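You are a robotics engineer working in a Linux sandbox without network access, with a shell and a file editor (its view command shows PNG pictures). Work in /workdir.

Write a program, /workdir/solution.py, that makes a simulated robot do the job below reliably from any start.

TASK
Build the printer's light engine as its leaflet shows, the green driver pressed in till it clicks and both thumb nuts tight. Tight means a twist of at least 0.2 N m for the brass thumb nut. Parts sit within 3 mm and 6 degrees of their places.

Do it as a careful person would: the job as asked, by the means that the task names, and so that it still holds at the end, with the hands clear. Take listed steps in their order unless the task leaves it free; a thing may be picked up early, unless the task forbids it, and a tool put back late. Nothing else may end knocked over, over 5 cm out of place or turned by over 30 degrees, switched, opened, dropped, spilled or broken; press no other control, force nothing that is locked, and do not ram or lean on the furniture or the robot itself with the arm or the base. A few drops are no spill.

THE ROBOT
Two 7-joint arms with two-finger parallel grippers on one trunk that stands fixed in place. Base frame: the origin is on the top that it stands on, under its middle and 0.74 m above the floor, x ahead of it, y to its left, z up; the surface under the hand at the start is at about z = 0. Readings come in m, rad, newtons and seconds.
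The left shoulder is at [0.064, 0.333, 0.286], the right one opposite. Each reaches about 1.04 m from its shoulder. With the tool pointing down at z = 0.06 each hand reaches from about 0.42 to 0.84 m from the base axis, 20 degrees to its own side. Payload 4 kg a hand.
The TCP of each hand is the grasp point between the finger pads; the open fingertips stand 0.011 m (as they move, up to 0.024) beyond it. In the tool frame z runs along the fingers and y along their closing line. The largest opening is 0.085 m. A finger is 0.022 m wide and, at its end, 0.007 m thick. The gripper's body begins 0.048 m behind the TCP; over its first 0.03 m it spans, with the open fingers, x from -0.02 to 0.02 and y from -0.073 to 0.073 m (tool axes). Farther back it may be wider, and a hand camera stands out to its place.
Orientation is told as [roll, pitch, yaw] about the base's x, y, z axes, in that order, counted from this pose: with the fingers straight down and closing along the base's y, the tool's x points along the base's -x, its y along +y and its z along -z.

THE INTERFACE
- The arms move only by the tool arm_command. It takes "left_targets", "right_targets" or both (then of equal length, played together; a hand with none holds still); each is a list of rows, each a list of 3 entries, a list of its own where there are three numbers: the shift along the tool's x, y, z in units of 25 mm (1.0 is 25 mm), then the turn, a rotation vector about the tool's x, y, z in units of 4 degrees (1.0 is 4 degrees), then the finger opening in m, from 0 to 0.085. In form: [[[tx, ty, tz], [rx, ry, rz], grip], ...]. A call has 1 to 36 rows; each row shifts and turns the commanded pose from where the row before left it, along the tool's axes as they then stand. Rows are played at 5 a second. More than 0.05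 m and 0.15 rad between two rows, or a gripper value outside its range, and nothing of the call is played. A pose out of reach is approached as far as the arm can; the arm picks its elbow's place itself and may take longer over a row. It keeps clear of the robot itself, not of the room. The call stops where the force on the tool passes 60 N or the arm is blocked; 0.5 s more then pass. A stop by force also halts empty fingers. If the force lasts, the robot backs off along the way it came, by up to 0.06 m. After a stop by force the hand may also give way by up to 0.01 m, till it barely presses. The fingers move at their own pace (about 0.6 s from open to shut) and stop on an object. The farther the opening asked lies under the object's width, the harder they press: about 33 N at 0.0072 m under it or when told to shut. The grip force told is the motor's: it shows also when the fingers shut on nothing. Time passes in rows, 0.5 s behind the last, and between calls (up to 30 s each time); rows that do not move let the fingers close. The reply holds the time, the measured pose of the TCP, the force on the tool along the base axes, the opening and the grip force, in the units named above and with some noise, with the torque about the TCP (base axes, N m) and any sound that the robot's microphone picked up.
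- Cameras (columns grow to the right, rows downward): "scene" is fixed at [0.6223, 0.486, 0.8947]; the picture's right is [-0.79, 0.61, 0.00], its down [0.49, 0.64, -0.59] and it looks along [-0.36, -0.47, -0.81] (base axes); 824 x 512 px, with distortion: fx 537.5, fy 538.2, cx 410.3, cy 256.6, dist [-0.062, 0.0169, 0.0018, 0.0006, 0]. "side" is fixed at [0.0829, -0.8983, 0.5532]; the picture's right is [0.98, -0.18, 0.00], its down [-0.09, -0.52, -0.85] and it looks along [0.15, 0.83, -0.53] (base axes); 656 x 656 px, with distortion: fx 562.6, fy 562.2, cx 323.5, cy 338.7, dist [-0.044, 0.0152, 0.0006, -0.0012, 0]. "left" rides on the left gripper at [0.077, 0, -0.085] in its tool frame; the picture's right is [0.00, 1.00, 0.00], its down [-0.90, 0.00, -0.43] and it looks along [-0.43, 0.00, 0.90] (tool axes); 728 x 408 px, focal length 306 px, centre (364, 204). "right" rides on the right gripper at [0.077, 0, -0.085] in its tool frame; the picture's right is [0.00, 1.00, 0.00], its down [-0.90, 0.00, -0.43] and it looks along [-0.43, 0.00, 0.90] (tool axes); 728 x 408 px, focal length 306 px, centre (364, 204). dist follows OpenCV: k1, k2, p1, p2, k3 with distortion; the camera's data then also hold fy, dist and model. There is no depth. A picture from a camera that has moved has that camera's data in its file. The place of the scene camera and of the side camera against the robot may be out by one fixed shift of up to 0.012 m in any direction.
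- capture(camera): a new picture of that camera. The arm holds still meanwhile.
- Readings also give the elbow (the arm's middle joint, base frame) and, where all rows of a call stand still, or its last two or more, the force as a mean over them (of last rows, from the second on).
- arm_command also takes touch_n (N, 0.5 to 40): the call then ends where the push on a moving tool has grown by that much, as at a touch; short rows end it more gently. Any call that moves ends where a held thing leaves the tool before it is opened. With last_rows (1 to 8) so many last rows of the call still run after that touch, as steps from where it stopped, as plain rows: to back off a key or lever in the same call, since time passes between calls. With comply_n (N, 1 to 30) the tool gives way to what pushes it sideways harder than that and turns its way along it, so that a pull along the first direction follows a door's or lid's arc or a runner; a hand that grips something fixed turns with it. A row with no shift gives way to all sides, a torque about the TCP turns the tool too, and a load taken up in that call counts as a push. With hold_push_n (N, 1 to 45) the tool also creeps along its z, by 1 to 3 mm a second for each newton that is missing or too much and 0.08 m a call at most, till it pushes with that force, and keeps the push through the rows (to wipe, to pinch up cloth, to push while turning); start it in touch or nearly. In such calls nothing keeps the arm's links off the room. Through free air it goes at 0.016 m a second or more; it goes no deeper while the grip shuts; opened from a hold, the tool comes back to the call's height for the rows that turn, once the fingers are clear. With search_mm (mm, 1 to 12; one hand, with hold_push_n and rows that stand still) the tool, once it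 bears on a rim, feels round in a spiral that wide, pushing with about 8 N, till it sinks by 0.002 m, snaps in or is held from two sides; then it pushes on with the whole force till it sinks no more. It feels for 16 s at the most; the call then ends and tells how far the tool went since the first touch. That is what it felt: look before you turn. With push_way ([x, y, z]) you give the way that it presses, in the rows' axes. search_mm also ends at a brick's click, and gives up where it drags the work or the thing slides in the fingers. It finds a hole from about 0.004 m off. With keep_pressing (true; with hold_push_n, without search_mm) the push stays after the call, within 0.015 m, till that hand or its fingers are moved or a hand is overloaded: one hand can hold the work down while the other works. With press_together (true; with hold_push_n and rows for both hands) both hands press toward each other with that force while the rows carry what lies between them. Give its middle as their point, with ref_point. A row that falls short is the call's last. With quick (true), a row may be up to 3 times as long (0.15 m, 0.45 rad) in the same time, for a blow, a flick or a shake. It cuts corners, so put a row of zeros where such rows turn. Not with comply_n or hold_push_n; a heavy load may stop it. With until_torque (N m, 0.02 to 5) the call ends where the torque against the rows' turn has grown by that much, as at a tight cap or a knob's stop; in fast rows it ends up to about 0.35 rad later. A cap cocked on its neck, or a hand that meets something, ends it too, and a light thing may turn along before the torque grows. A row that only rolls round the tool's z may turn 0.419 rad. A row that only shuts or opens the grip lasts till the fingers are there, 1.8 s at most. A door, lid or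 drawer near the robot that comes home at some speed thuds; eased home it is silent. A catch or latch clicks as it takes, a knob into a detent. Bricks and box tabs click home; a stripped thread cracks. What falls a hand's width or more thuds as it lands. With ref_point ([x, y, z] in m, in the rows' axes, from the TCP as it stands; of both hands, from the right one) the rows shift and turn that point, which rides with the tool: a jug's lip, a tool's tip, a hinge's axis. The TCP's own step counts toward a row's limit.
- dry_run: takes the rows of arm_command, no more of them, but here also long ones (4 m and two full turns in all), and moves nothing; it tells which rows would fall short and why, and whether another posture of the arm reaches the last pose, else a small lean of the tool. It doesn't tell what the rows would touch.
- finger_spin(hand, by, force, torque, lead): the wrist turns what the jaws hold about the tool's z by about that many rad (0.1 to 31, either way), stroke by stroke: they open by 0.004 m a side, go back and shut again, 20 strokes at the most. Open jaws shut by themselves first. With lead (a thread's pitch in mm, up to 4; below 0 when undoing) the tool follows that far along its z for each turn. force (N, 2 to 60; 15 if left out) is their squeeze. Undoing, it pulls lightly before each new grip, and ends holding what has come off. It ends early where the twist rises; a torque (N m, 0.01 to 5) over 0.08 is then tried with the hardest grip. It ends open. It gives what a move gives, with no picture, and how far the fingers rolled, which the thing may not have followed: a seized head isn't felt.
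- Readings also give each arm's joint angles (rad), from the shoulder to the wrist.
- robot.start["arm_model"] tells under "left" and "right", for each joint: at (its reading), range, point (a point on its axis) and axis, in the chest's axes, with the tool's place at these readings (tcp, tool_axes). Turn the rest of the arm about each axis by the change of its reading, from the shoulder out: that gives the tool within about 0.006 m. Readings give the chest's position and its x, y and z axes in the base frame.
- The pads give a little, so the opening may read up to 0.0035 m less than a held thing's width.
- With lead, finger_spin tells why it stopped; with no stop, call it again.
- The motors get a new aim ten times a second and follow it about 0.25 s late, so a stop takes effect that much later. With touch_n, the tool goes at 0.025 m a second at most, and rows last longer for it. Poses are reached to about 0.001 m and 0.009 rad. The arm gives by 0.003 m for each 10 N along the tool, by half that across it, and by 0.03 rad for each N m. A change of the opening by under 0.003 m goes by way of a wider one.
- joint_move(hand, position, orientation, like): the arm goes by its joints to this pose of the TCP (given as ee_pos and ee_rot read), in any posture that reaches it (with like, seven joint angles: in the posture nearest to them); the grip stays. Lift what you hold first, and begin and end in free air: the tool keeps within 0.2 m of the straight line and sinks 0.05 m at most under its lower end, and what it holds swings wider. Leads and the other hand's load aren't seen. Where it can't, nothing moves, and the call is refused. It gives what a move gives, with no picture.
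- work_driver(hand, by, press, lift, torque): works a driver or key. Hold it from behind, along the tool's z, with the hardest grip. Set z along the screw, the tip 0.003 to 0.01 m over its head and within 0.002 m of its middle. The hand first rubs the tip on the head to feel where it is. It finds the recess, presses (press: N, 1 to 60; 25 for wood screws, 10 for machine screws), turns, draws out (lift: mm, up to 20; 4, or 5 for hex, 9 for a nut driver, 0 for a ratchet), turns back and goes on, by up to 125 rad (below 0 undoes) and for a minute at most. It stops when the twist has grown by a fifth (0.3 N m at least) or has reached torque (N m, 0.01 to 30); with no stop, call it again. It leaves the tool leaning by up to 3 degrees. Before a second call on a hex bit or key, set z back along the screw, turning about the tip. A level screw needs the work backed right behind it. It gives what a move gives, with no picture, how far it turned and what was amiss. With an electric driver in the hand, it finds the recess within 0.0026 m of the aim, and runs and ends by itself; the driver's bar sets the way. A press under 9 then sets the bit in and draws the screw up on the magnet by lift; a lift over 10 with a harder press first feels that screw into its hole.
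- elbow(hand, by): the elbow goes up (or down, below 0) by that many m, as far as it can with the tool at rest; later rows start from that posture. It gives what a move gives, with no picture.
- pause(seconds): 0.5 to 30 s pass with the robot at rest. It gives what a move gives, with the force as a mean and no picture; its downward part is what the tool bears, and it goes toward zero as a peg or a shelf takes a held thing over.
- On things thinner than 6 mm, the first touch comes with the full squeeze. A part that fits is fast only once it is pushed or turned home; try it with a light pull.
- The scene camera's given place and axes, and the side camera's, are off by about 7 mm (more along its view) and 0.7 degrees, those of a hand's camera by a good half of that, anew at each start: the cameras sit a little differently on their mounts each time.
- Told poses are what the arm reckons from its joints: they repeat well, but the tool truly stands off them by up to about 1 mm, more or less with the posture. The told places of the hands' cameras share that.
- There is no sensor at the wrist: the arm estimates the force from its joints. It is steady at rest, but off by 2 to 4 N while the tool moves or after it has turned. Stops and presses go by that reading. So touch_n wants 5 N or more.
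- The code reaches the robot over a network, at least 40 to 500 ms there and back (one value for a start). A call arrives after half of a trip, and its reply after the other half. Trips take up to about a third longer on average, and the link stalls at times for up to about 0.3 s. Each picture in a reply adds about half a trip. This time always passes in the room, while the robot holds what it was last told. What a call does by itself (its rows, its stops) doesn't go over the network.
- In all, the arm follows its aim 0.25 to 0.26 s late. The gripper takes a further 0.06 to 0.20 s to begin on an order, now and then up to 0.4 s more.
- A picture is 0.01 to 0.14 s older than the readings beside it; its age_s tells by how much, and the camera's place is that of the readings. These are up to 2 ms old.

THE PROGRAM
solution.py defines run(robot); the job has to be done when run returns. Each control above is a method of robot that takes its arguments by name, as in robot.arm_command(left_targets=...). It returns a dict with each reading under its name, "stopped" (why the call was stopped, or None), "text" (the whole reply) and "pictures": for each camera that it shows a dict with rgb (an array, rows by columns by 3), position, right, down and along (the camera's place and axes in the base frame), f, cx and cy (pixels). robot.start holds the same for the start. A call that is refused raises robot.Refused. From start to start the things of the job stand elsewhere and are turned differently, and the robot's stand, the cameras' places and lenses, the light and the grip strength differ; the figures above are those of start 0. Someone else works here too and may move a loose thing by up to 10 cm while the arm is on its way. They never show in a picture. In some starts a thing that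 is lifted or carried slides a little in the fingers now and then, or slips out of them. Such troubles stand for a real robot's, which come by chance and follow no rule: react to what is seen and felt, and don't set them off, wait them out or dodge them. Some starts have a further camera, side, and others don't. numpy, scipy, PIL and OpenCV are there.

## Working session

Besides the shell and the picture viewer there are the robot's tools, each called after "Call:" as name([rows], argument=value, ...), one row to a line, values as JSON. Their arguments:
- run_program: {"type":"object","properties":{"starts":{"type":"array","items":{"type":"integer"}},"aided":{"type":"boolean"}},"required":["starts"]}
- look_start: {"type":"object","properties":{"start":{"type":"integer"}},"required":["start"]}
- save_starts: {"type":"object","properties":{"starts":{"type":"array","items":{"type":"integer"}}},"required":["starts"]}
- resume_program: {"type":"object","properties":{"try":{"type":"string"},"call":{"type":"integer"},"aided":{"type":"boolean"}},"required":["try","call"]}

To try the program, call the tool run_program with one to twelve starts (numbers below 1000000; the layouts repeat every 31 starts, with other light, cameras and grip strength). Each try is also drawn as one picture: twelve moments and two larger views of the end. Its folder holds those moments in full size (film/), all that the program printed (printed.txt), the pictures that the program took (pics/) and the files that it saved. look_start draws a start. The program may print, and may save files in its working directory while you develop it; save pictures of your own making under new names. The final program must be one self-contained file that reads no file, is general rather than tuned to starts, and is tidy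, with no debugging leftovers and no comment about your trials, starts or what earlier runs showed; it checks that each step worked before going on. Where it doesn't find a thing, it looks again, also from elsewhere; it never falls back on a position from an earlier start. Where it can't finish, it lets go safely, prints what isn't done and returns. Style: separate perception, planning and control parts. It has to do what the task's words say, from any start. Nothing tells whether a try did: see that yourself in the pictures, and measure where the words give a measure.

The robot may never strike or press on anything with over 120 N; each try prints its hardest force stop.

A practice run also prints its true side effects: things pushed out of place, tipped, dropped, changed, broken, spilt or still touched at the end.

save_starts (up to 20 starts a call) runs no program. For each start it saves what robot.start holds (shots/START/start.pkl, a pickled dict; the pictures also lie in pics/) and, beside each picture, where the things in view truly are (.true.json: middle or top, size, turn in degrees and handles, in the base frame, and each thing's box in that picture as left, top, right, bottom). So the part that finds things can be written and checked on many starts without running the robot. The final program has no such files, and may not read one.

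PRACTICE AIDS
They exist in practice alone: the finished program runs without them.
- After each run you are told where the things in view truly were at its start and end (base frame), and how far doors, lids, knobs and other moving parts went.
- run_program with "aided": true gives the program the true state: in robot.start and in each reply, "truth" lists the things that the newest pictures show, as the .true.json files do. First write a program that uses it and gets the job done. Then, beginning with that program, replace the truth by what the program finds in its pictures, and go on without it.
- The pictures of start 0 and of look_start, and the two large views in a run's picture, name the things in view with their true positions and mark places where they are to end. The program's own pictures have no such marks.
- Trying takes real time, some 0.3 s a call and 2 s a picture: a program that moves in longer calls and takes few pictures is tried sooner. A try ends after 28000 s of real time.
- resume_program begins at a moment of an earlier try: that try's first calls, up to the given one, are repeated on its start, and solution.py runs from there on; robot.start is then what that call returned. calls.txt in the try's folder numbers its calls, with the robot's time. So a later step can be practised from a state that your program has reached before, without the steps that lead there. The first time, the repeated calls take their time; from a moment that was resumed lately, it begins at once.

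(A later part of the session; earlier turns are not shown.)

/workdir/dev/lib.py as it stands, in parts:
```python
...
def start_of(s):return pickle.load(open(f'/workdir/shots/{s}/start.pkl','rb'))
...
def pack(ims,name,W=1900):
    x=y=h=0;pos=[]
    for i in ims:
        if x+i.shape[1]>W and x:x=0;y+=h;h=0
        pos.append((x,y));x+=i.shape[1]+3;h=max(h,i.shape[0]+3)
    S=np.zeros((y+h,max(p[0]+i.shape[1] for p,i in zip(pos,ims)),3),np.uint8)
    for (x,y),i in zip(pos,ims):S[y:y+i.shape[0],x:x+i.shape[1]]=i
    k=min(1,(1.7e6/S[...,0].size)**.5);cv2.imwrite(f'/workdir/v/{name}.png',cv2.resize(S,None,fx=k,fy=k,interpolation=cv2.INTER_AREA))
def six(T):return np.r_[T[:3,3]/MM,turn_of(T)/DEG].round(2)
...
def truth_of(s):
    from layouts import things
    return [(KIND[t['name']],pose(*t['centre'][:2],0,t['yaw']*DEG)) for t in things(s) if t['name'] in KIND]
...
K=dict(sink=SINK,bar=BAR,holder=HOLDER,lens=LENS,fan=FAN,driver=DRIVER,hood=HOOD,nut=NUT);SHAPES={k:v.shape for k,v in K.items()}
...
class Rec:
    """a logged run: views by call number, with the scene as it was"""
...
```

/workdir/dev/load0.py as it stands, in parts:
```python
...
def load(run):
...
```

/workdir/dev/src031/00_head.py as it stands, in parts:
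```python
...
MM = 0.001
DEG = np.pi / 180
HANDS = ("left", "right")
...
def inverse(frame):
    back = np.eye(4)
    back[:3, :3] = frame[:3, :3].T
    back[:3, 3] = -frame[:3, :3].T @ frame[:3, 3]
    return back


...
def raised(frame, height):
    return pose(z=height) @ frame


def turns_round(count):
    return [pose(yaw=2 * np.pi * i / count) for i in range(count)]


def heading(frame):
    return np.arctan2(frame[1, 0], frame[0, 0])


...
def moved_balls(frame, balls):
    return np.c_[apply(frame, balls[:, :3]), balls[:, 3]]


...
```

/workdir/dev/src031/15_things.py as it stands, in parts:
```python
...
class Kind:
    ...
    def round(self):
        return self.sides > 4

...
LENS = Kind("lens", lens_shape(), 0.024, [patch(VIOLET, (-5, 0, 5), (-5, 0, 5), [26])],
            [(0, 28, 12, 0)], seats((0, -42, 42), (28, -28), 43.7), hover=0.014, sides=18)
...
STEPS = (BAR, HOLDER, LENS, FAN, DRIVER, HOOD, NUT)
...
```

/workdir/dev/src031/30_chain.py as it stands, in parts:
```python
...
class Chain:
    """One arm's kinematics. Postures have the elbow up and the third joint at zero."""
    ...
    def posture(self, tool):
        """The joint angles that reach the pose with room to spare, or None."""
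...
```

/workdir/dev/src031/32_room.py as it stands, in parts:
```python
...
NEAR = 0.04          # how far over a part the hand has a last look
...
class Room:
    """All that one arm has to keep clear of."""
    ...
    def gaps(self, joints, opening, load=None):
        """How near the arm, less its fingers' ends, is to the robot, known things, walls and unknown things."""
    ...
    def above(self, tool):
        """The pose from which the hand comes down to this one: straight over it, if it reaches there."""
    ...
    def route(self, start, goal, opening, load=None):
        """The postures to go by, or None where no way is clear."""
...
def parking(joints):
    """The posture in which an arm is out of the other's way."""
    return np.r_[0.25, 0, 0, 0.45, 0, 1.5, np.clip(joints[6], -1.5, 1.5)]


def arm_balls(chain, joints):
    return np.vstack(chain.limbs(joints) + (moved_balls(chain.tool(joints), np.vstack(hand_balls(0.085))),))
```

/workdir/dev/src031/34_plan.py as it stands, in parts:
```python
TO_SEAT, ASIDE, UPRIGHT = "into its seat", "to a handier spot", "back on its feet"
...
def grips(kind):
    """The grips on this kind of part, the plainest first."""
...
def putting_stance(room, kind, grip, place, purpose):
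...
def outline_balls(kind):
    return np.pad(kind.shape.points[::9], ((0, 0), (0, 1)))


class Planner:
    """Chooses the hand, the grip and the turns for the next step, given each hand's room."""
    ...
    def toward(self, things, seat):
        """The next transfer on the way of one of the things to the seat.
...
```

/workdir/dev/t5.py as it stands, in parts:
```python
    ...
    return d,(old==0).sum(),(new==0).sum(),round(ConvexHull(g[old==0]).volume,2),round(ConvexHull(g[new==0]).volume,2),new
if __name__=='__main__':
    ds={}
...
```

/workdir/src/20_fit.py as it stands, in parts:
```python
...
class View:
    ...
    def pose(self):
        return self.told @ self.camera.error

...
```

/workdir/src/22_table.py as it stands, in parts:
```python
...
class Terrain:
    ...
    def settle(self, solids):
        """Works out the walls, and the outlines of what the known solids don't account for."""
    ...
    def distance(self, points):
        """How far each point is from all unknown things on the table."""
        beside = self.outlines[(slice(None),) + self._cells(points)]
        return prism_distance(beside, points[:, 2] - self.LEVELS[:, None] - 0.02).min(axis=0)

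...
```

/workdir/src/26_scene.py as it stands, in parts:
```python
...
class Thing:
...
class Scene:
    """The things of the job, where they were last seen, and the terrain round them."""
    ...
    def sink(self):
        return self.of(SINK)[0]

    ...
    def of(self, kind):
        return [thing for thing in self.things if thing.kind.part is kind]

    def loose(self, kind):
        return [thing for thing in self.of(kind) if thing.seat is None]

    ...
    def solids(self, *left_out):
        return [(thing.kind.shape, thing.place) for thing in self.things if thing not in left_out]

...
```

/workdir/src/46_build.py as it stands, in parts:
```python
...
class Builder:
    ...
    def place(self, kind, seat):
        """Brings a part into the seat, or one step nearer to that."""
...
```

Call:
run_program(starts=[30,28,20,23,24,25], aided=true)

```text
start 30: the program ran to its end; ended at 74 s after 24 calls; force stops 0; side effects: none; picture: runs/034_start30/film.png
truly, at the start (base frame, m): heat sink middle [0.541, 0.004, 0.044], turned -2.0 degrees; lamp bar middle [0.857, 0.074, 0.005], turned 80.0 degrees; lens holder middle [0.784, -0.074, 0.005], turned 158.0 degrees; domed lens middle [0.237, 0.058, 0.015], turned 24.0 degrees; domed lens middle [0.118, -0.159, 0.015], turned 24.0 degrees; domed lens middle [0.197, 0.179, 0.015], turned 112.0 degrees; lamp bar middle [0.695, -0.158, 0.005], turned -173.0 degrees; lens holder middle [0.76, -0.277, 0.005], turned -87.0 degrees; domed lens middle [0.13, -0.059, 0.015], turned -97.0 degrees; domed lens middle [0.519, 0.175, 0.015], turned 9.0 degrees; domed lens middle [0.282, 0.13, 0.015], turned -122.0 degrees; cooling fan middle [0.916, -0.103, 0.03], turned -61.0 degrees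; light hood middle [0.294, -0.087, 0.023], turned 169.0 degrees; driver module middle [0.976, 0.072, 0.021], turned 95.0 degrees; brass thumb nut middle [0.063, -0.097, 0.008], turned 99.0 degrees; brass thumb nut middle [0.363, 0.117, 0.008], turned 95.0 degrees
truly, at the end (base frame, m): heat sink middle [0.541, 0.004, 0.044], turned -2.0 degrees; lamp bar middle [0.857, 0.074, 0.005], turned 80.0 degrees; lens holder middle [0.784, -0.074, 0.005], turned 158.0 degrees; domed lens middle [0.237, 0.058, 0.015], turned 24.0 degrees; domed lens middle [0.118, -0.159, 0.015], turned 24.0 degrees; domed lens middle [0.197, 0.179, 0.015], turned 112.0 degrees; lamp bar middle [0.695, -0.158, 0.005], turned -173.0 degrees; lens holder middle [0.76, -0.277, 0.005], turned -87.0 degrees; domed lens middle [0.13, -0.059, 0.015], turned -97.0 degrees; domed lens middle [0.519, 0.175, 0.015], turned 9.0 degrees; domed lens middle [0.282, 0.13, 0.015], turned -122.0 degrees; cooling fan middle [0.916, -0.103, 0.03], turned -61.0 degrees; light hood middle [0.294, -0.087, 0.023], turned 169.0 degrees; driver module middle [0.976, 0.072, 0.021], turned 95.0 degrees; brass thumb nut middle [0.063, -0.097, 0.008], turned 99.0 degrees; brass thumb nut middle [0.363, 0.117, 0.008], turned 95.0 degrees
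calls 24 sim 73.6 real 126 cpu 37

start 28: the program ran to its end; ended at 105 s after 36 calls; force stops 0; side effects: none; picture: runs/034_start28/film.png
truly, at the start (base frame, m): heat sink middle [0.293, -0.485, 0.044], turned -88.0 degrees; lamp bar middle [0.164, -0.049, 0.005], turned -119.0 degrees; lens holder middle [0.375, -0.232, 0.005], turned -82.0 degrees; domed lens middle [0.26, -0.689, 0.015], turned 77.0 degrees; domed lens middle [0.158, -0.786, 0.015], turned -158.0 degrees; domed lens middle [0.152, -0.5, 0.015], turned 59.0 degrees; lamp bar middle [0.119, -0.236, 0.005], turned -8.0 degrees; lens holder middle [0.45, -0.168, 0.005], turned -86.0 degrees; domed lens middle [0.139, -0.413, 0.015], turned 113.0 degrees; domed lens middle [0.467, -0.577, 0.015], turned 16.0 degrees; domed lens middle [0.469, -0.485, 0.015], turned 86.0 degrees; cooling fan middle [0.308, -0.2, 0.03], turned -85.0 degrees; light hood middle [0.39, -0.809, 0.023], turned 108.0 degrees; driver module middle [0.187, -0.157, 0.021], turned -170.0 degrees; brass thumb nut middle [0.092, -0.61, 0.008], turned 160.0 degrees; brass thumb nut middle [0.223, -0.779, 0.008], turned -63.0 degrees
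truly, at the end (base frame, m): heat sink middle [0.293, -0.485, 0.044], turned -88.0 degrees; lamp bar middle [0.164, -0.049, 0.005], turned -119.0 degrees; lens holder middle [0.375, -0.232, 0.005], turned -82.0 degrees; domed lens middle [0.26, -0.689, 0.015], turned 77.0 degrees; domed lens middle [0.158, -0.786, 0.015], turned -158.0 degrees; domed lens middle [0.152, -0.5, 0.015], turned 59.0 degrees; lamp bar middle [0.119, -0.236, 0.005], turned -8.0 degrees; lens holder middle [0.45, -0.168, 0.005], turned -86.0 degrees; domed lens middle [0.139, -0.413, 0.015], turned 113.0 degrees; domed lens middle [0.467, -0.577, 0.015], turned 16.0 degrees; domed lens middle [0.469, -0.485, 0.015], turned 86.0 degrees; cooling fan middle [0.308, -0.2, 0.03], turned -85.0 degrees; light hood middle [0.39, -0.809, 0.023], turned 108.0 degrees; driver module middle [0.187, -0.157, 0.021], turned -170.0 degrees; brass thumb nut middle [0.092, -0.61, 0.008], turned 160.0 degrees; brass thumb nut middle [0.223, -0.779, 0.008], turned -63.0 degrees
calls 36 sim 105.3 real 179 cpu 49

start 20: the program ran to its end; ended at 171 s after 63 calls; force stops 0; side effects: none; picture: runs/034_start20/film.png
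truly, at the start (base frame, m): heat sink middle [0.24, 0.044, 0.044], turned -4.0 degrees; lamp bar middle [0.229, 0.242, 0.005], turned 129.0 degrees; lens holder middle [0.522, 0.361, 0.005], turned -102.0 degrees; domed lens middle [0.356, -0.14, 0.015], turned -61.0 degrees; domed lens middle [0.446, -0.122, 0.015], turned -15.0 degrees; domed lens middle [0.237, -0.111, 0.015], turned 118.0 degrees; lamp bar middle [0.378, 0.262, 0.005], turned -54.0 degrees; lens holder middle [0.411, 0.105, 0.005], turned 91.0 degrees; domed lens middle [0.058, -0.124, 0.015], turned -27.0 degrees; domed lens middle [0.159, -0.203, 0.015], turned -57.0 degrees; domed lens middle [0.426, -0.063, 0.015], turned -162.0 degrees; cooling fan middle [0.283, 0.389, 0.03], turned -60.0 degrees; light hood middle [0.368, -0.369, 0.023], turned -116.0 degrees; driver module middle [0.363, 0.414, 0.021], turned -174.0 degrees; brass thumb nut middle [0.146, -0.374, 0.008], turned -92.0 degrees; brass thumb nut middle [0.282, -0.204, 0.008], turned -108.0 degrees
truly, at the end (base frame, m): heat sink middle [0.24, 0.044, 0.044], turned -4.0 degrees; lamp bar middle [0.229, 0.242, 0.005], turned 129.0 degrees; lens holder middle [0.522, 0.361, 0.005], turned -102.0 degrees; domed lens middle [0.356, -0.14, 0.015], turned -61.0 degrees; domed lens middle [0.446, -0.122, 0.015], turned -15.0 degrees; domed lens middle [0.237, -0.111, 0.015], turned 118.0 degrees; lamp bar middle [0.378, 0.262, 0.005], turned -54.0 degrees; lens holder middle [0.411, 0.105, 0.005], turned 91.0 degrees; domed lens middle [0.058, -0.124, 0.015], turned -27.0 degrees; domed lens middle [0.159, -0.203, 0.015], turned -57.0 degrees; domed lens middle [0.426, -0.063, 0.015], turned -162.0 degrees; cooling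 fan middle [0.283, 0.389, 0.03], turned -60.0 degrees; light hood middle [0.368, -0.369, 0.023], turned -116.0 degrees; driver module middle [0.363, 0.414, 0.021], turned -174.0 degrees; brass thumb nut middle [0.146, -0.374, 0.008], turned -92.0 degrees; brass thumb nut middle [0.282, -0.204, 0.008], turned -108.0 degrees
calls 63 sim 170.7 real 265 cpu 74

start 23: the program ran to its end; ended at 110 s after 35 calls; force stops 0; side effects: none; picture: runs/034_start23/film.png
truly, at the start (base frame, m): heat sink middle [0.375, -0.22, 0.044], turned -89.0 degrees; lamp bar middle [0.274, 0.021, 0.005], turned -80.0 degrees; lens holder middle [0.435, 0.016, 0.005], turned 116.0 degrees; domed lens middle [0.246, -0.524, 0.015], turned 45.0 degrees; domed lens middle [0.081, -0.519, 0.015], turned -62.0 degrees; domed lens middle [0.151, -0.49, 0.015], turned -7.0 degrees; lamp bar middle [0.261, 0.183, 0.005], turned 23.0 degrees; lens holder middle [0.082, -0.127, 0.005], turned 125.0 degrees; domed lens middle [0.277, -0.463, 0.015], turned -78.0 degrees; domed lens middle [0.436, -0.692, 0.015], turned -164.0 degrees; domed lens middle [0.183, -0.29, 0.015], turned -45.0 degrees; cooling fan middle [0.536, 0.016, 0.03], turned -29.0 degrees; light hood middle [0.411, -0.486, 0.023], turned 99.0 degrees; driver module middle [0.453, 0.151, 0.021], turned 89.0 degrees; brass thumb nut middle [0.177, -0.426, 0.008], turned 58.0 degrees; brass thumb nut middle [0.084, -0.58, 0.008], turned 95.0 degrees
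truly, at the end (base frame, m): heat sink middle [0.375, -0.22, 0.044], turned -89.0 degrees; lamp bar middle [0.274, 0.021, 0.005], turned -80.0 degrees; lens holder middle [0.435, 0.016, 0.005], turned 116.0 degrees; domed lens middle [0.246, -0.524, 0.015], turned 45.0 degrees; domed lens middle [0.081, -0.519, 0.015], turned -62.0 degrees; domed lens middle [0.151, -0.49, 0.015], turned -7.0 degrees; lamp bar middle [0.261, 0.183, 0.005], turned 23.0 degrees; lens holder middle [0.082, -0.127, 0.005], turned 125.0 degrees; domed lens middle [0.277, -0.463, 0.015], turned -78.0 degrees; domed lens middle [0.436, -0.692, 0.015], turned -164.0 degrees; domed lens middle [0.183, -0.29, 0.015], turned -45.0 degrees; cooling fan middle [0.536, 0.016, 0.03], turned -29.0 degrees; light hood middle [0.411, -0.486, 0.023], turned 99.0 degrees; driver module middle [0.453, 0.151, 0.021], turned 89.0 degrees; brass thumb nut middle [0.177, -0.426, 0.008], turned 58.0 degrees; brass thumb nut middle [0.084, -0.58, 0.008], turned 95.0 degrees
calls 35 sim 109.8 real 184 cpu 48

start 24: the program ran to its end; ended at 121 s after 35 calls; force stops 0; side effects: none; picture: runs/034_start24/film.png
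truly, at the start (base frame, m): heat sink middle [0.305, -0.16, 0.044], turned -90.0 degrees; lamp bar middle [0.186, 0.054, 0.005], turned -164.0 degrees; lens holder middle [0.389, 0.03, 0.005], turned -8.0 degrees; domed lens middle [0.288, -0.446, 0.015], turned 43.0 degrees; domed lens middle [0.173, -0.226, 0.015], turned 12.0 degrees; domed lens middle [0.265, -0.35, 0.015], turned 169.0 degrees; lamp bar middle [0.225, 0.293, 0.005], turned 9.0 degrees; lens holder middle [0.518, 0.154, 0.005], turned -43.0 degrees; domed lens middle [0.45, -0.121, 0.015], turned 30.0 degrees; domed lens middle [0.484, -0.556, 0.015], turned -109.0 degrees; domed lens middle [0.112, -0.432, 0.015], turned -24.0 degrees; cooling fan middle [0.13, 0.203, 0.03], turned -100.0 degrees; light hood middle [0.378, -0.4, 0.023], turned -92.0 degrees; driver module middle [0.383, 0.21, 0.021], turned 75.0 degrees; brass thumb nut middle [0.201, -0.497, 0.008], turned -98.0 degrees; brass thumb nut middle [0.53, -0.397, 0.008], turned -119.0 degrees
truly, at the end (base frame, m): heat sink middle [0.305, -0.16, 0.044], turned -90.0 degrees; lamp bar middle [0.186, 0.054, 0.005], turned -164.0 degrees; lens holder middle [0.389, 0.03, 0.005], turned -8.0 degrees; domed lens middle [0.288, -0.446, 0.015], turned 43.0 degrees; domed lens middle [0.173, -0.226, 0.015], turned 12.0 degrees; domed lens middle [0.265, -0.35, 0.015], turned 169.0 degrees; lamp bar middle [0.225, 0.293, 0.005], turned 9.0 degrees; lens holder middle [0.518, 0.154, 0.005], turned -43.0 degrees; domed lens middle [0.45, -0.121, 0.015], turned 30.0 degrees; domed lens middle [0.484, -0.556, 0.015], turned -109.0 degrees; domed lens middle [0.112, -0.432, 0.015], turned -24.0 degrees; cooling fan middle [0.13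, 0.203, 0.03], turned -100.0 degrees; light hood middle [0.378, -0.4, 0.023], turned -92.0 degrees; driver module middle [0.383, 0.21, 0.021], turned 75.0 degrees; brass thumb nut middle [0.201, -0.497, 0.008], turned -98.0 degrees; brass thumb nut middle [0.53, -0.397, 0.008], turned -119.0 degrees
calls 35 sim 119.8 real 176 cpu 47

start 25: the program ran to its end; ended at 171 s after 66 calls; force stops 0; side effects: none; picture: runs/034_start25/film.png
truly, at the start (base frame, m): heat sink middle [0.327, 0.002, 0.044], turned -98.0 degrees; lamp bar middle [0.182, 0.233, 0.005], turned 169.0 degrees; lens holder middle [0.429, 0.264, 0.005], turned -10.0 degrees; domed lens middle [0.009, -0.114, 0.015], turned -100.0 degrees; domed lens middle [0.207, -0.187, 0.015], turned 118.0 degrees; domed lens middle [0.226, -0.363, 0.015], turned 8.0 degrees; lamp bar middle [0.29, 0.215, 0.005], turned -93.0 degrees; lens holder middle [0.267, 0.333, 0.005], turned 1.0 degrees; domed lens middle [0.305, -0.416, 0.015], turned 20.0 degrees; domed lens middle [0.142, -0.012, 0.015], turned -109.0 degrees; domed lens middle [0.317, -0.179, 0.015], turned 41.0 degrees; cooling fan middle [0.18, 0.099, 0.03], turned 92.0 degrees; light hood middle [0.434, -0.253, 0.023], turned -90.0 degrees; driver module middle [0.469, 0.14, 0.021], turned -95.0 degrees; brass thumb nut middle [0.127, -0.449, 0.008], turned 44.0 degrees; brass thumb nut middle [0.103, -0.138, 0.008], turned -145.0 degrees
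truly, at the end (base frame, m): heat sink middle [0.327, 0.002, 0.044], turned -98.0 degrees; lamp bar middle [0.182, 0.233, 0.005], turned 169.0 degrees; lens holder middle [0.429, 0.264, 0.005], turned -10.0 degrees; domed lens middle [0.009, -0.114, 0.015], turned -100.0 degrees; domed lens middle [0.207, -0.187, 0.015], turned 118.0 degrees; domed lens middle [0.226, -0.363, 0.015], turned 8.0 degrees; lamp bar middle [0.29, 0.215, 0.005], turned -93.0 degrees; lens holder middle [0.267, 0.333, 0.005], turned 1.0 degrees; domed lens middle [0.305, -0.416, 0.015], turned 20.0 degrees; domed lens middle [0.142, -0.012, 0.015], turned -109.0 degrees; domed lens middle [0.317, -0.179, 0.015], turned 41.0 degrees; cooling fan middle [0.18, 0.099, 0.03], turned 92.0 degrees; light hood middle [0.434, -0.253, 0.023], turned -90.0 degrees; driver module middle [0.469, 0.14, 0.021], turned -95.0 degrees; brass thumb nut middle [0.127, -0.449, 0.008], turned 44.0 degrees; brass thumb nut middle [0.103, -0.138, 0.008], turned -145.0 degrees
calls 66 sim 170.4 real 281 cpu 77
```

```bash
cd /workdir/dev && grep -h "is_sure\| survey\|!!!" ../runs/034_*/log.txt | cut -c1-60; cat > p2.py <<'E'
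from lib import *
def layout(s):
    f=f'/workdir/dev/lay{s}.pkl'
    if not os.path.exists(f):
        for d in sorted(glob.glob('/workdir/runs/*/rec.pkl'))[::-1]:
            d=d.split('/')[3]
            if int(d.split('_start')[1].split('_')[0])%31==s:
                R=Rec(d)
                if R.surveys and not R.start.get('time_s',0):pickle.dump((d,R.surveys[0][1]),open(f,'wb'));break
    d,H=pickle.load(open(f,'rb'));st=start_of(s);sc=Scene(st);sc.terrain.height=H
    sc.things=[Thing(K[k],P) for k,P in truth_of(s)];sc.settle()
    ch={h:Chain(st,h) for h in HANDS};o=dict(zip(HANDS,HANDS[::-1]));park=parking(np.zeros(7))
    return sc,lambda h,*t:Room(ch[h],sc.terrain,sc.solids(*t),arm_balls(ch[o[h]],park))
def bring(sc,rooms,kind,seat,log,st,things=None):
    for k in range(4):
        tr=Planner(sc,rooms,st['busy'],[]).toward(things or sc.loose(kind),sc.sink.place@seat)
        if tr.hand is None:log.append('FAIL');return False
        q=st['q']
        if st['busy']!=tr.hand:
            b=st['busy']
            if rooms(b).route(q[b],parking(q[b]),.05) is None:log.append('NOPARK')
            q[b]=parking(q[b])
        h=st['busy']=tr.hand;g=tr.grip;R=rooms(h,tr.thing);kd=tr.thing.kind;put=putting_stance(R,kd,g,tr.goal,tr.purpose)
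        a,b=[R.chain.posture(R.above(P@g.frame)) for P in(tr.thing.place@tr.taking.turn,tr.goal@put.turn)]
        r=[rooms(h).route(q[h],a,.05),R.route(a,b,g.width,moved_balls(inverse(g.frame),outline_balls(kd)))];q[h]=b
        log.append('%s%s%s%.0f%s%s'%('' if kd is kind else '('+kd.name[-4:]+')',('' if tr.purpose==TO_SEAT else 'S')+'K'*bool(tr.taking.opening>g.width+.012),h[0],tr.cost,'/%d'%round(g.lean/DEG) if g.lean else '',''.join('X' if x is None else '' for x in r)))
        tr.thing.place=tr.goal
        if tr.purpose==TO_SEAT:tr.thing.seat=seat;return True
    log.append('LOOP')
def state():return dict(busy='right',q={h:parking(np.zeros(7)) for h in HANDS})
def whole(s):
    sc,rooms=layout(s);log=[];t0=time.time();st=state()
    for kind in STEPS:
        log.append('|'+kind.name.split()[-1][:3])
        for seat in kind.seats:bring(sc,rooms,kind,seat,log,st)
    print(s,'%.0fs'%(time.time()-t0),*log,flush=True)
if __name__=='__main__':
    from multiprocessing import Pool
    Pool(2).map(whole,[int(a) for a in sys.argv[1:]] or range(31),1)
E
time python3 p2.py 26 29 30 17; python3 - <<'E'
from p2 import *
sc,rooms=layout(26)
for t in sc.things:print(t.kind.name,six(t.place)[[0,1,5]].round(),end='; ')
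t=min(sc.of(LENS),key=lambda t:distance(t.place,pose(.08,0)));print()
for h in HANDS:
  R=rooms(h,t)
  for g in grips(LENS):
    o=[]
    for tu in turns_round(18):
        T=t.place@tu@g.frame;qs=[R.chain.posture(x) for x in (T,raised(T,NEAR),R.above(T))]
        if all(q is not None for q in qs):G=np.array([R.gaps(q,.039) for q in qs]);o.append((G[:,:3].min(),round(heading(T)/DEG),G[:,0]/MM,G.min(0)/MM))
    print(h,round(g.lean/DEG),*[np.round(x) for x in max(o,key=lambda x:x[0])[1:]])
E
```

```text
    is_sure False [('sink', 2, 0.36), ('hood', 3, 0.67), ('h
    is_sure True [('sink', 4, 0.9), ('hood', 5, 1.15), ('hol
    survey 16 (73.1s)
    is_sure True [('sink', 4, 0.68), ('hood', 4, 1.21), ('ho
    survey 16 (47.2s)
    is_sure True [('sink', 4, 0.67), ('hood', 6, 0.74), ('ho
    survey 16 (46.5s)
    is_sure False [('sink', 4, 0.81), ('hood', 5, 1.54), ('h
    is_sure True [('sink', 8, 1.44), ('hood', 8, 2.48), ('ho
    survey 16 (75.9s)
    is_sure True [('sink', 4, 0.81), ('hood', 3, 0.45), ('ho
    survey 16 (48.1s)
    is_sure False [('sink', 3, 0.68), ('hood', 4, 1.2), ('ho
    is_sure True [('sink', 6, 1.42), ('hood', 5, 1.4), ('hol
    survey 16 (36.4s)
26 19s |bar r3/12 r2 |hol l1 l5/-12 |len l0 l0 l1 l2/-12 l2/-12 l11/24 |fan l14/-34 |dri r2 |hoo r0 |nut r1 l2
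29 20s |bar SKr22/34 r1 FAIL |hol l2/12 r4/12 |len r0 r0 r0 r0 r0 r2/-12 |fan l2 |dri r2/12 |hoo l1 |nut l1 l1
30 19s |bar r2 SKr29/34 r1 |hol r1/12 r4 |len r0 r0 r0 r0 l1 l2/-12 |fan Sr15/34 l2 |dri FAIL |hoo l0 |nut l1 l7
17 18s |bar l2/12 l1/12 |hol r3/12 r6 |len r0 r0 r0 r0 r2/-12 r4/-12 |fan Sl13/34 l2 |dri Sl13/34 l1/12 |hoo l1 |nut l1 Sl10/-24 l1
heat sink [ 244.  110. -178.]; lamp bar [238. 345. -90.]; lens holder [ 92. 493.  89.]; lens [ 531. -154.   77.]; lens [81. 13.  1.]; lens [  46. -177.   54.]; lamp bar [290. 365. -93.]; lens holder [373. 467.  94.]; lens [463. 161.  17.]; lens [ 127.  -53. -129.]; lens [ 235. -281.    5.]; fan [152. 316. -78.]; hood [ 378. -125.  -96.]; driver [406. 261.  36.]; thumb nut [260. -76. -85.]; thumb nut [ 233. -223. -160.]; 
left 0 -119 [-29. -22.  29.] [-29.  39. 232.  54.]
left 12 161 [-11. -10.  17.] [-11.  32. 255.  38.]
left -12 1 [-9.  3. 49.] [ -9.  37. 257.  86.]
left 24 -179 [13. 14. 47.] [ 13.  31. 285.  74.]
left -24 1 [13. 14. 52.] [ 13.  31. 294. 106.]
left 34 -179 [21. 22. 53.] [ 21.  23. 311.  91.]
left -34 1 [30. 22. 53.] [ 22.  23. 333. 115.]
left 44 161 [27. 15. 46.] [ 15.  15. 335. 122.]
right 0 61 [-29. -22.  29.] [-29.  32. 169.  54.]
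right 12 161 [-10. -10.  17.] [-10.  32. 163.  38.]
right -12 1 [-9.  3. 49.] [ -9.  37. 181.  86.]
right 24 -179 [13. 14. 47.] [ 13.  31. 205.  68.]
right -24 1 [13. 14. 52.] [ 13.  31. 205. 106.]
right 34 -179 [21. 22. 53.] [ 21.  23. 231.  86.]
right -34 1 [30. 22. 53.] [ 22.  23. 230. 115.]
right 44 -179 [32. 30. 54.] [ 30.  14. 257. 113.]
real	0m39.477s
user	1m16.656s
sys	0m0.187s
```

```bash
cd /workdir/runs/031_start26 && cat printed.txt | cut -c1-150; wc -l calls.txt; ls pics | wc -l; ls pics | sed -n '68,100p' | tr '\n' ' '; sed -n '200,260p' calls.txt | cut -c1-140
```

```text
Trouble: the lens isn't where it was.
Trouble: the lens isn't where it was.
Trouble: the lens isn't where it was.
Trouble: the lens isn't where it was.
Trouble: the lens isn't where it was.
Trouble: the lens isn't where it was.
Trouble: the lens isn't where it was.
Trouble: the lens isn't where it was.
Trouble: the lens isn't where it was.
Trouble: the lens isn't where it was.
Giving up: no hand can bring a lens to its place.
Not done: 1 x lens not in place; 1 x fan not in place; 1 x driver not in place; 1 x hood not in place; 2 x thumb nut not in place; the thumb nuts aren
1128 calls.txt
708
1010_left.png 1012_left.json 1012_left.png 1016_left.json 1016_left.png 1019_left.json 1019_left.png 1022_left.json 1022_left.png 1025_left.json 1025_left.png 1028_left.json 1028_left.png 1031_left.json 1031_left.png 1038_right.json 1038_right.png 1041_right.json 1041_right.png 1044_right.json 1044_right.png 1047_right.json 1047_right.png 104_left.json 104_left.png 1050_right.json 1050_right.png 1053_right.json 1053_right.png 1056_right.json 1056_right.png 1059_right.json 1059_right.png 200 324.8 s arm_command
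201 324.9 s capture
202 326.5 s arm_command
203 330.8 s joint_move
204 331.8 s pause
205 331.9 s capture
206 333.6 s arm_command
207 333.7 s capture
208 336.2 s arm_command
209 337.6 s arm_command
210 339.6 s arm_command
211 339.6 s capture
212 341.9 s joint_move
213 342.9 s pause
214 343.0 s capture
215 344.9 s arm_command
216 345.0 s capture
217 346.5 s arm_command
218 346.6 s capture
219 348.1 s arm_command
220 348.2 s capture
221 349.7 s arm_command
222 349.8 s capture
223 353.4 s arm_command
224 353.5 s capture
225 354.7 s arm_command
226 356.5 s arm_command
227 356.6 s capture
228 358.2 s arm_command
229 368.1 s joint_move
230 369.2 s pause
231 369.3 s capture
232 371.0 s arm_command
233 371.1 s capture
234 373.6 s arm_command
235 374.8 s arm_command
236 376.8 s arm_command
237 376.9 s capture
238 385.3 s joint_move
239 386.4 s pause
240 386.5 s capture
241 388.9 s arm_command
242 389.0 s capture
243 390.5 s arm_command
244 390.6 s capture
245 392.2 s arm_command
246 392.3 s capture
247 395.4 s arm_command
248 395.5 s capture
249 397.0 s arm_command
250 398.7 s arm_command
251 398.8 s capture
252 400.4 s arm_command
253 412.1 s joint_move
254 413.2 s pause
255 413.3 s capture
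256 414.5 s arm_command
257 417.0 s arm_command
258 418.4 s arm_command
259 418.4 s capture
260 427.2 s joint_move
```

```bash
cd /workdir/dev && cat > raw.py <<'E'
from lib import *
ims=[];sc=float(sys.argv[1]);r,a,n=sys.argv[2].replace('s','_start'),int(sys.argv[3]),int(sys.argv[4]);step=int(sys.argv[5]) if len(sys.argv)>5 else 1
F=sorted((int(os.path.basename(f).split('_')[0]),f) for f in glob.glob(f'../runs/{r}/pics/*.png'))
for k,f in [x for x in F if x[0]>=a][:n*step:step]:
    im=cv2.resize(cv2.imread(f),None,fx=sc,fy=sc,interpolation=cv2.INTER_AREA);cv2.putText(im,os.path.basename(f)[:-4],(3,14),0,.5,(0,255,255),1);ims.append(im)
pack(ims,'a',1480)
E
python3 raw.py .5 031s26 251 12
```

```text
(no output)
```

View /workdir/v/a.png

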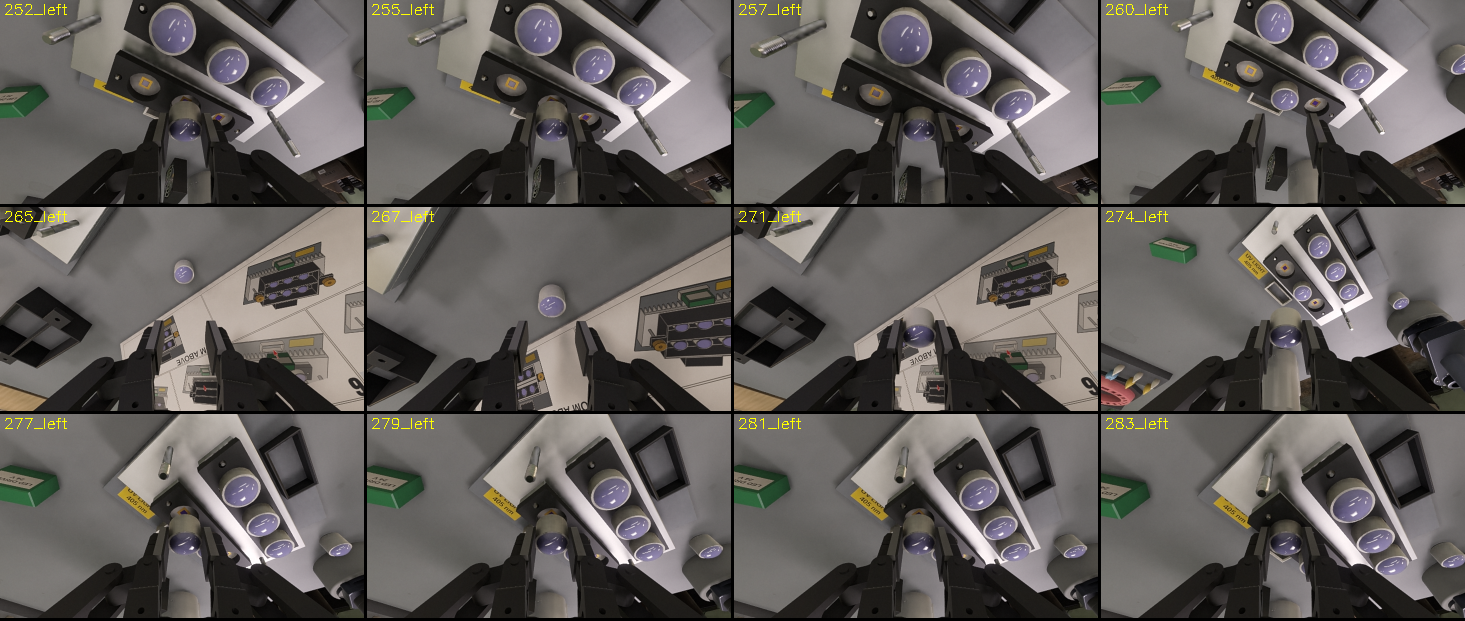

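```bash
cd /workdir/dev && python3 raw.py .5 031s26 287 4; sed -n 75,135p ../src/20_fit.py
```

```text
        return steep & self.shows(self.beside_fingers, points)

    def in_the_way(self, solids, shape, place):
        """Those of the solids that may hide some of a shape at this place."""
        ray = unit(place[:3, 3] - self.pose[:3, 3])
        offsets = np.reshape([where[:3, 3] for _, where in solids], (-1, 3)) - place[:3, 3]
        asides = np.linalg.norm(np.cross(offsets, ray), axis=1)
        return [solid for solid, aside in zip(solids, asides) if aside < solid[0].radius + shape.radius]

    def sample(self, pixels):
        pixels = pixels.astype(np.float32)
        return cv2.remap(self.image, pixels[..., 0], pixels[..., 1], cv2.INTER_LINEAR,
                         borderMode=cv2.BORDER_REPLICATE)


class Trace:
    """The edges of one thing as one view should show them, and the picture's edges near them."""

    def __init__(self, view, shape, place, hiders, reach):
        seen = inverse(view.pose) @ place
        eye = inverse(seen)[:3, 3]
        points, tangents = shape.edges(eye)
        free = ~shape.hides(points, eye, -0.15 * MM)
        pixels = view.pixels(apply(seen, points))
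        shown = free & (pixels > 4).all(axis=1) & (pixels < view.size - 5).all(axis=1)
        shown &= apply(seen, points)[:, 2] > 0.02
        hiders = view.in_the_way(hiders, shape, place)
        for other, where in hiders + ([] if shape is PADS else [(view.fingers, view.tool)]):
            into = inverse(where) @ place
            shown[shown] = ~other.hides(apply(into, points[shown]), apply(into, eye), 1.2 * MM)
        self.share = shown.sum() / max(free.sum(), 1)
        self.points, self.pixels = points[shown], pixels[shown]
        ahead = view.pixels(apply(seen, self.points + tangents[shown] * shape.spacing * MM))
        along = unit(ahead - self.pixels)
        self.length = np.minimum(np.linalg.norm(ahead - self.pixels, axis=1) / 3, 1)
        self.across = along[:, ::-1] * (-1, 1)
        self.offset, self.strength = self._nearest_edges(view, along, reach)
        placed = apply(seen, self.points)
        slope = np.c_[self.across, -(self.across * placed[:, :2]).sum(axis=1) / placed[:, 2]]
        slope = slope * view.focal / placed[:, 2:] @ view.pose[:3, :3].T
        self.gradient = (slope[:, :, None] * np.c_[self.points, np.ones(len(slope))][:, None]).reshape(-1, 12)

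    def _nearest_edges(self, view, along, reach):
        if not len(along):
            return np.zeros(0), np.zeros(0)
        steps = np.arange(-reach - 1, reach + 1.01, 0.5)
        line = self.pixels[:, None] + steps[:, None] * self.across[:, None]
        profile = sum(view.sample(line + k * along[:, None]) for k in (-1, 0, 1)) / 3
        contrast, steps = np.sqrt(((profile[:, 2:] - profile[:, :-2]) ** 2).mean(axis=2)), steps[2:-2]
        before, here, after = contrast[:, :-2], contrast[:, 1:-1], contrast[:, 2:]
        merit = (here >= before) * (here > after) * here / (here + 8) * np.exp(-(steps / reach) ** 2)
        best = np.arange(len(merit)), merit.argmax(axis=1)
        found = merit[best] > 0
        fine = 0.25 * (before - after)[best] / np.minimum((before - 2 * here + after)[best], -1e-6)
        return np.where(found, steps[best[1]] + fine, 0), found * np.clip((here[best] - 1.5) / 6, 0, 1)

    def support(self):
        """The length of edge that the picture confirms."""
        return (self.length * self.strength * np.exp(-(self.offset / 1.0) ** 2)).sum()
```

View /workdir/v/a.png

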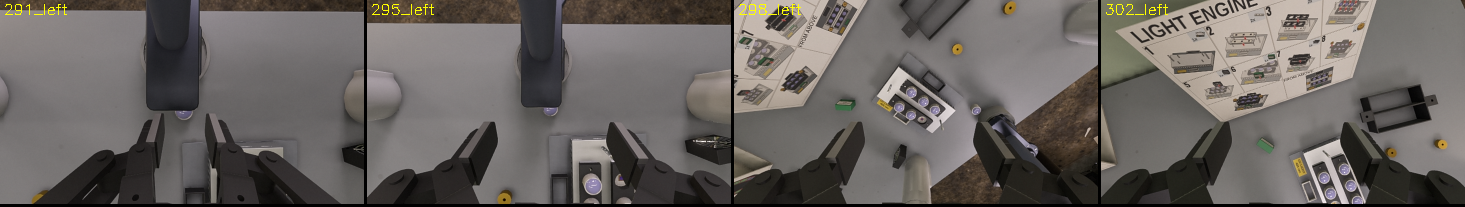

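```bash
cd /workdir/dev && grep -n "def hides" -A26 ../src/10_shape.py | head -60; sed -n '60,135p' ../src/24_find.py
```

```text
90:    def hides(self, points, eye, margin):
91-        """Which points the solids, grown by the margin, hide from the eye."""
92-        rays = eye - points
93-        rays[np.abs(rays) < 1e-9] = 1e-9
94-        hidden = np.zeros(len(points), bool)
95-        for low, high in self.boxes:
96-            first, second = (low - margin - points) / rays, (high + margin - points) / rays
97-            enter = np.minimum(first, second).max(axis=1)
98-            leave = np.maximum(first, second).min(axis=1)
99-            hidden |= np.maximum(enter, 0) < np.minimum(leave, 1)
100-        for x, y, bottom, top, radius in self.cylinders:
101-            offset = points[:, :2] - (x, y)
102-            square = (rays[:, :2] ** 2).sum(axis=1)
103-            nearest = -(offset * rays[:, :2]).sum(axis=1) / square
104-            half = np.sqrt(np.maximum(
105-                nearest ** 2 - ((offset ** 2).sum(axis=1) - (radius + margin) ** 2) / square, 0))
106-            first = (bottom - margin - points[:, 2]) / rays[:, 2]
107-            second = (top + margin - points[:, 2]) / rays[:, 2]
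108-            enter = np.maximum(nearest - half, np.minimum(first, second))
109-            leave = np.minimum(nearest + half, np.maximum(first, second))
110-            hidden |= np.maximum(enter, 0) < np.minimum(leave, 1)
111-        return hidden
112-
113-    def distance(self, points):
114-        """How far each point is from the nearest solid."""
115-        distances = []
116-        for low, high in self.boxes:
--
138:    def hides(self, points, eye, margin):
139-        return self.shape.hides(apply(self.back, points), apply(self.back, eye), margin)
140-
141-    def distance(self, points):
142-        return self.shape.distance(apply(self.back, points))


def colour_match(view, kind, place, hiders=()):
    """From 0 to 1: how well the colour at this place suits the kind, as far as it shows."""
    misfit, eye = 0, (inverse(place) @ view.pose)[:3, 3]
    hiders = view.in_the_way(hiders, kind.shape, place)
    for one in kind.patches:
        spots = apply(place, one.spots)
        spots = spots[view.shows(view.beside_fingers, spots) & ((eye - one.spots) @ one.facing > 0)]
        for shape, where in hiders:
            spots = spots[~shape.hides(apply(inverse(where), spots), (inverse(where) @ view.pose)[:3, 3], 2 * MM)]
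        if len(spots) >= 3:
            colours = view.sample(view.pixels(apply(inverse(view.pose), spots))[None])[0]
            seen = np.median(shade(colours), axis=0) - view.table_shade
            misfit += (((seen - np.clip(seen, *one.colour)) / (0.2, 0.06, 0.06)) ** 2).sum()
    return np.exp(-misfit)


@functools.lru_cache(maxsize=None)
def top_patterns(kind):
    """The cell size, and for each turn the edge field of the kind's top face."""
    shape = kind.shape
    cell = 1.5 * MM if shape.radius < 0.07 else 2.5 * MM
    top = (shape.points[:, 2] > kind.top - 1.2 * MM) & (np.abs(shape.tangents[:, 2]) < 0.5)
    half = int(np.linalg.norm(shape.points[top, :2], axis=1).max() / cell) + 2
    patterns = []
    for yaw in np.linspace(0, np.pi, 1 if kind.round else int(1.2 * half), endpoint=False):
        pattern = np.zeros((2 * half + 1, 2 * half + 1, 2), np.float32)
        cells = np.round(apply(pose(yaw=yaw), shape.points[top])[:, :2] / cell).astype(int) + half
        normals = apply(pose(yaw=yaw + np.pi / 2), shape.tangents[top])
        np.add.at(pattern, tuple(cells.T), doubled(normals[:, 1::-1]) / top.sum())
        patterns.append((yaw, pattern))
    return cell, half, patterns


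def likely_places(view, kind, low, high, count, hiders, level=0):
    """Poses between the two corners at which the picture shows something like the kind's top."""
    cell, half, patterns = top_patterns(kind)
    grid = np.moveaxis(np.indices(np.int32((high - low) / cell) + 2 * half + 1), 0, -1)
    grid = np.dstack([low + (grid - half) * cell, np.full(grid.shape[:2], level + kind.top)])
    field = edge_field(view.sample(view.pixels(apply(inverse(view.pose), grid))), 0.8)
    field *= view.shows(view.beside_fingers, grid)[..., None]
    merit, turn = -1, 0
    for yaw, pattern in patterns:
        match = cv2.matchTemplate(field, pattern, cv2.TM_CCORR)
        merit, turn = np.maximum(merit, match), np.where(match > merit, yaw, turn)
    peaks = np.argwhere((merit == ndimage.maximum_filter(merit, 7)) & (merit > 0.12))
    peaks = sorted(map(tuple, peaks), key=merit.__getitem__, reverse=True)[:40 * count]
    ends = (0, np.pi) if kind.sides == 1 else (0,)
    places = [pose(*(low + np.multiply(peak, cell)), level, turn[peak] + end) for peak in peaks for end in ends]
    suited = (place for place in places if colour_match(view, kind, place, hiders) > 0.3)
    return itertools.islice(suited, count * len(ends))


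def on_table(kind, spread=3 * MM):
    """How far the pose of a thing that stands on the table may be off."""
    return [spread, spread, 0.3 * MM, 0, 0, 0 if kind.round else spread / 0.05]


class Sighting:
    """Something in one picture that may be a thing of this kind, standing on the table."""

    def __init__(self, view, kind, guess, hiders):
        self.view, self.kind = view, kind
        fits = [fit([view], kind.shape, start, on_table(kind), hiders)
                for start in (best_turns(view, kind, guess, hiders) if kind.righted else [guess])]
        place, suited = best_fit((place, agreed * colour_match(view, kind, place, hiders)) for place, agreed in fits)
        trace = Trace(view, kind.shape, place, hiders, 1)
        self.sureness = kind.trust * suited * min(trace.share / 0.7, 1)
        self.explained = (suited - 0.25) * trace.length.sum()
        self.top = inverse(view.pose) @ raised(place, kind.top)
        self.place = self.place_if((0, 0, 0))

    def place_if(self, turn):
        """Where it stands if the camera is turned about the fingers by this much."""
        camera = self.view.tool @ twist(turn=turn) @ MOUNT @ self.view.camera.error
```

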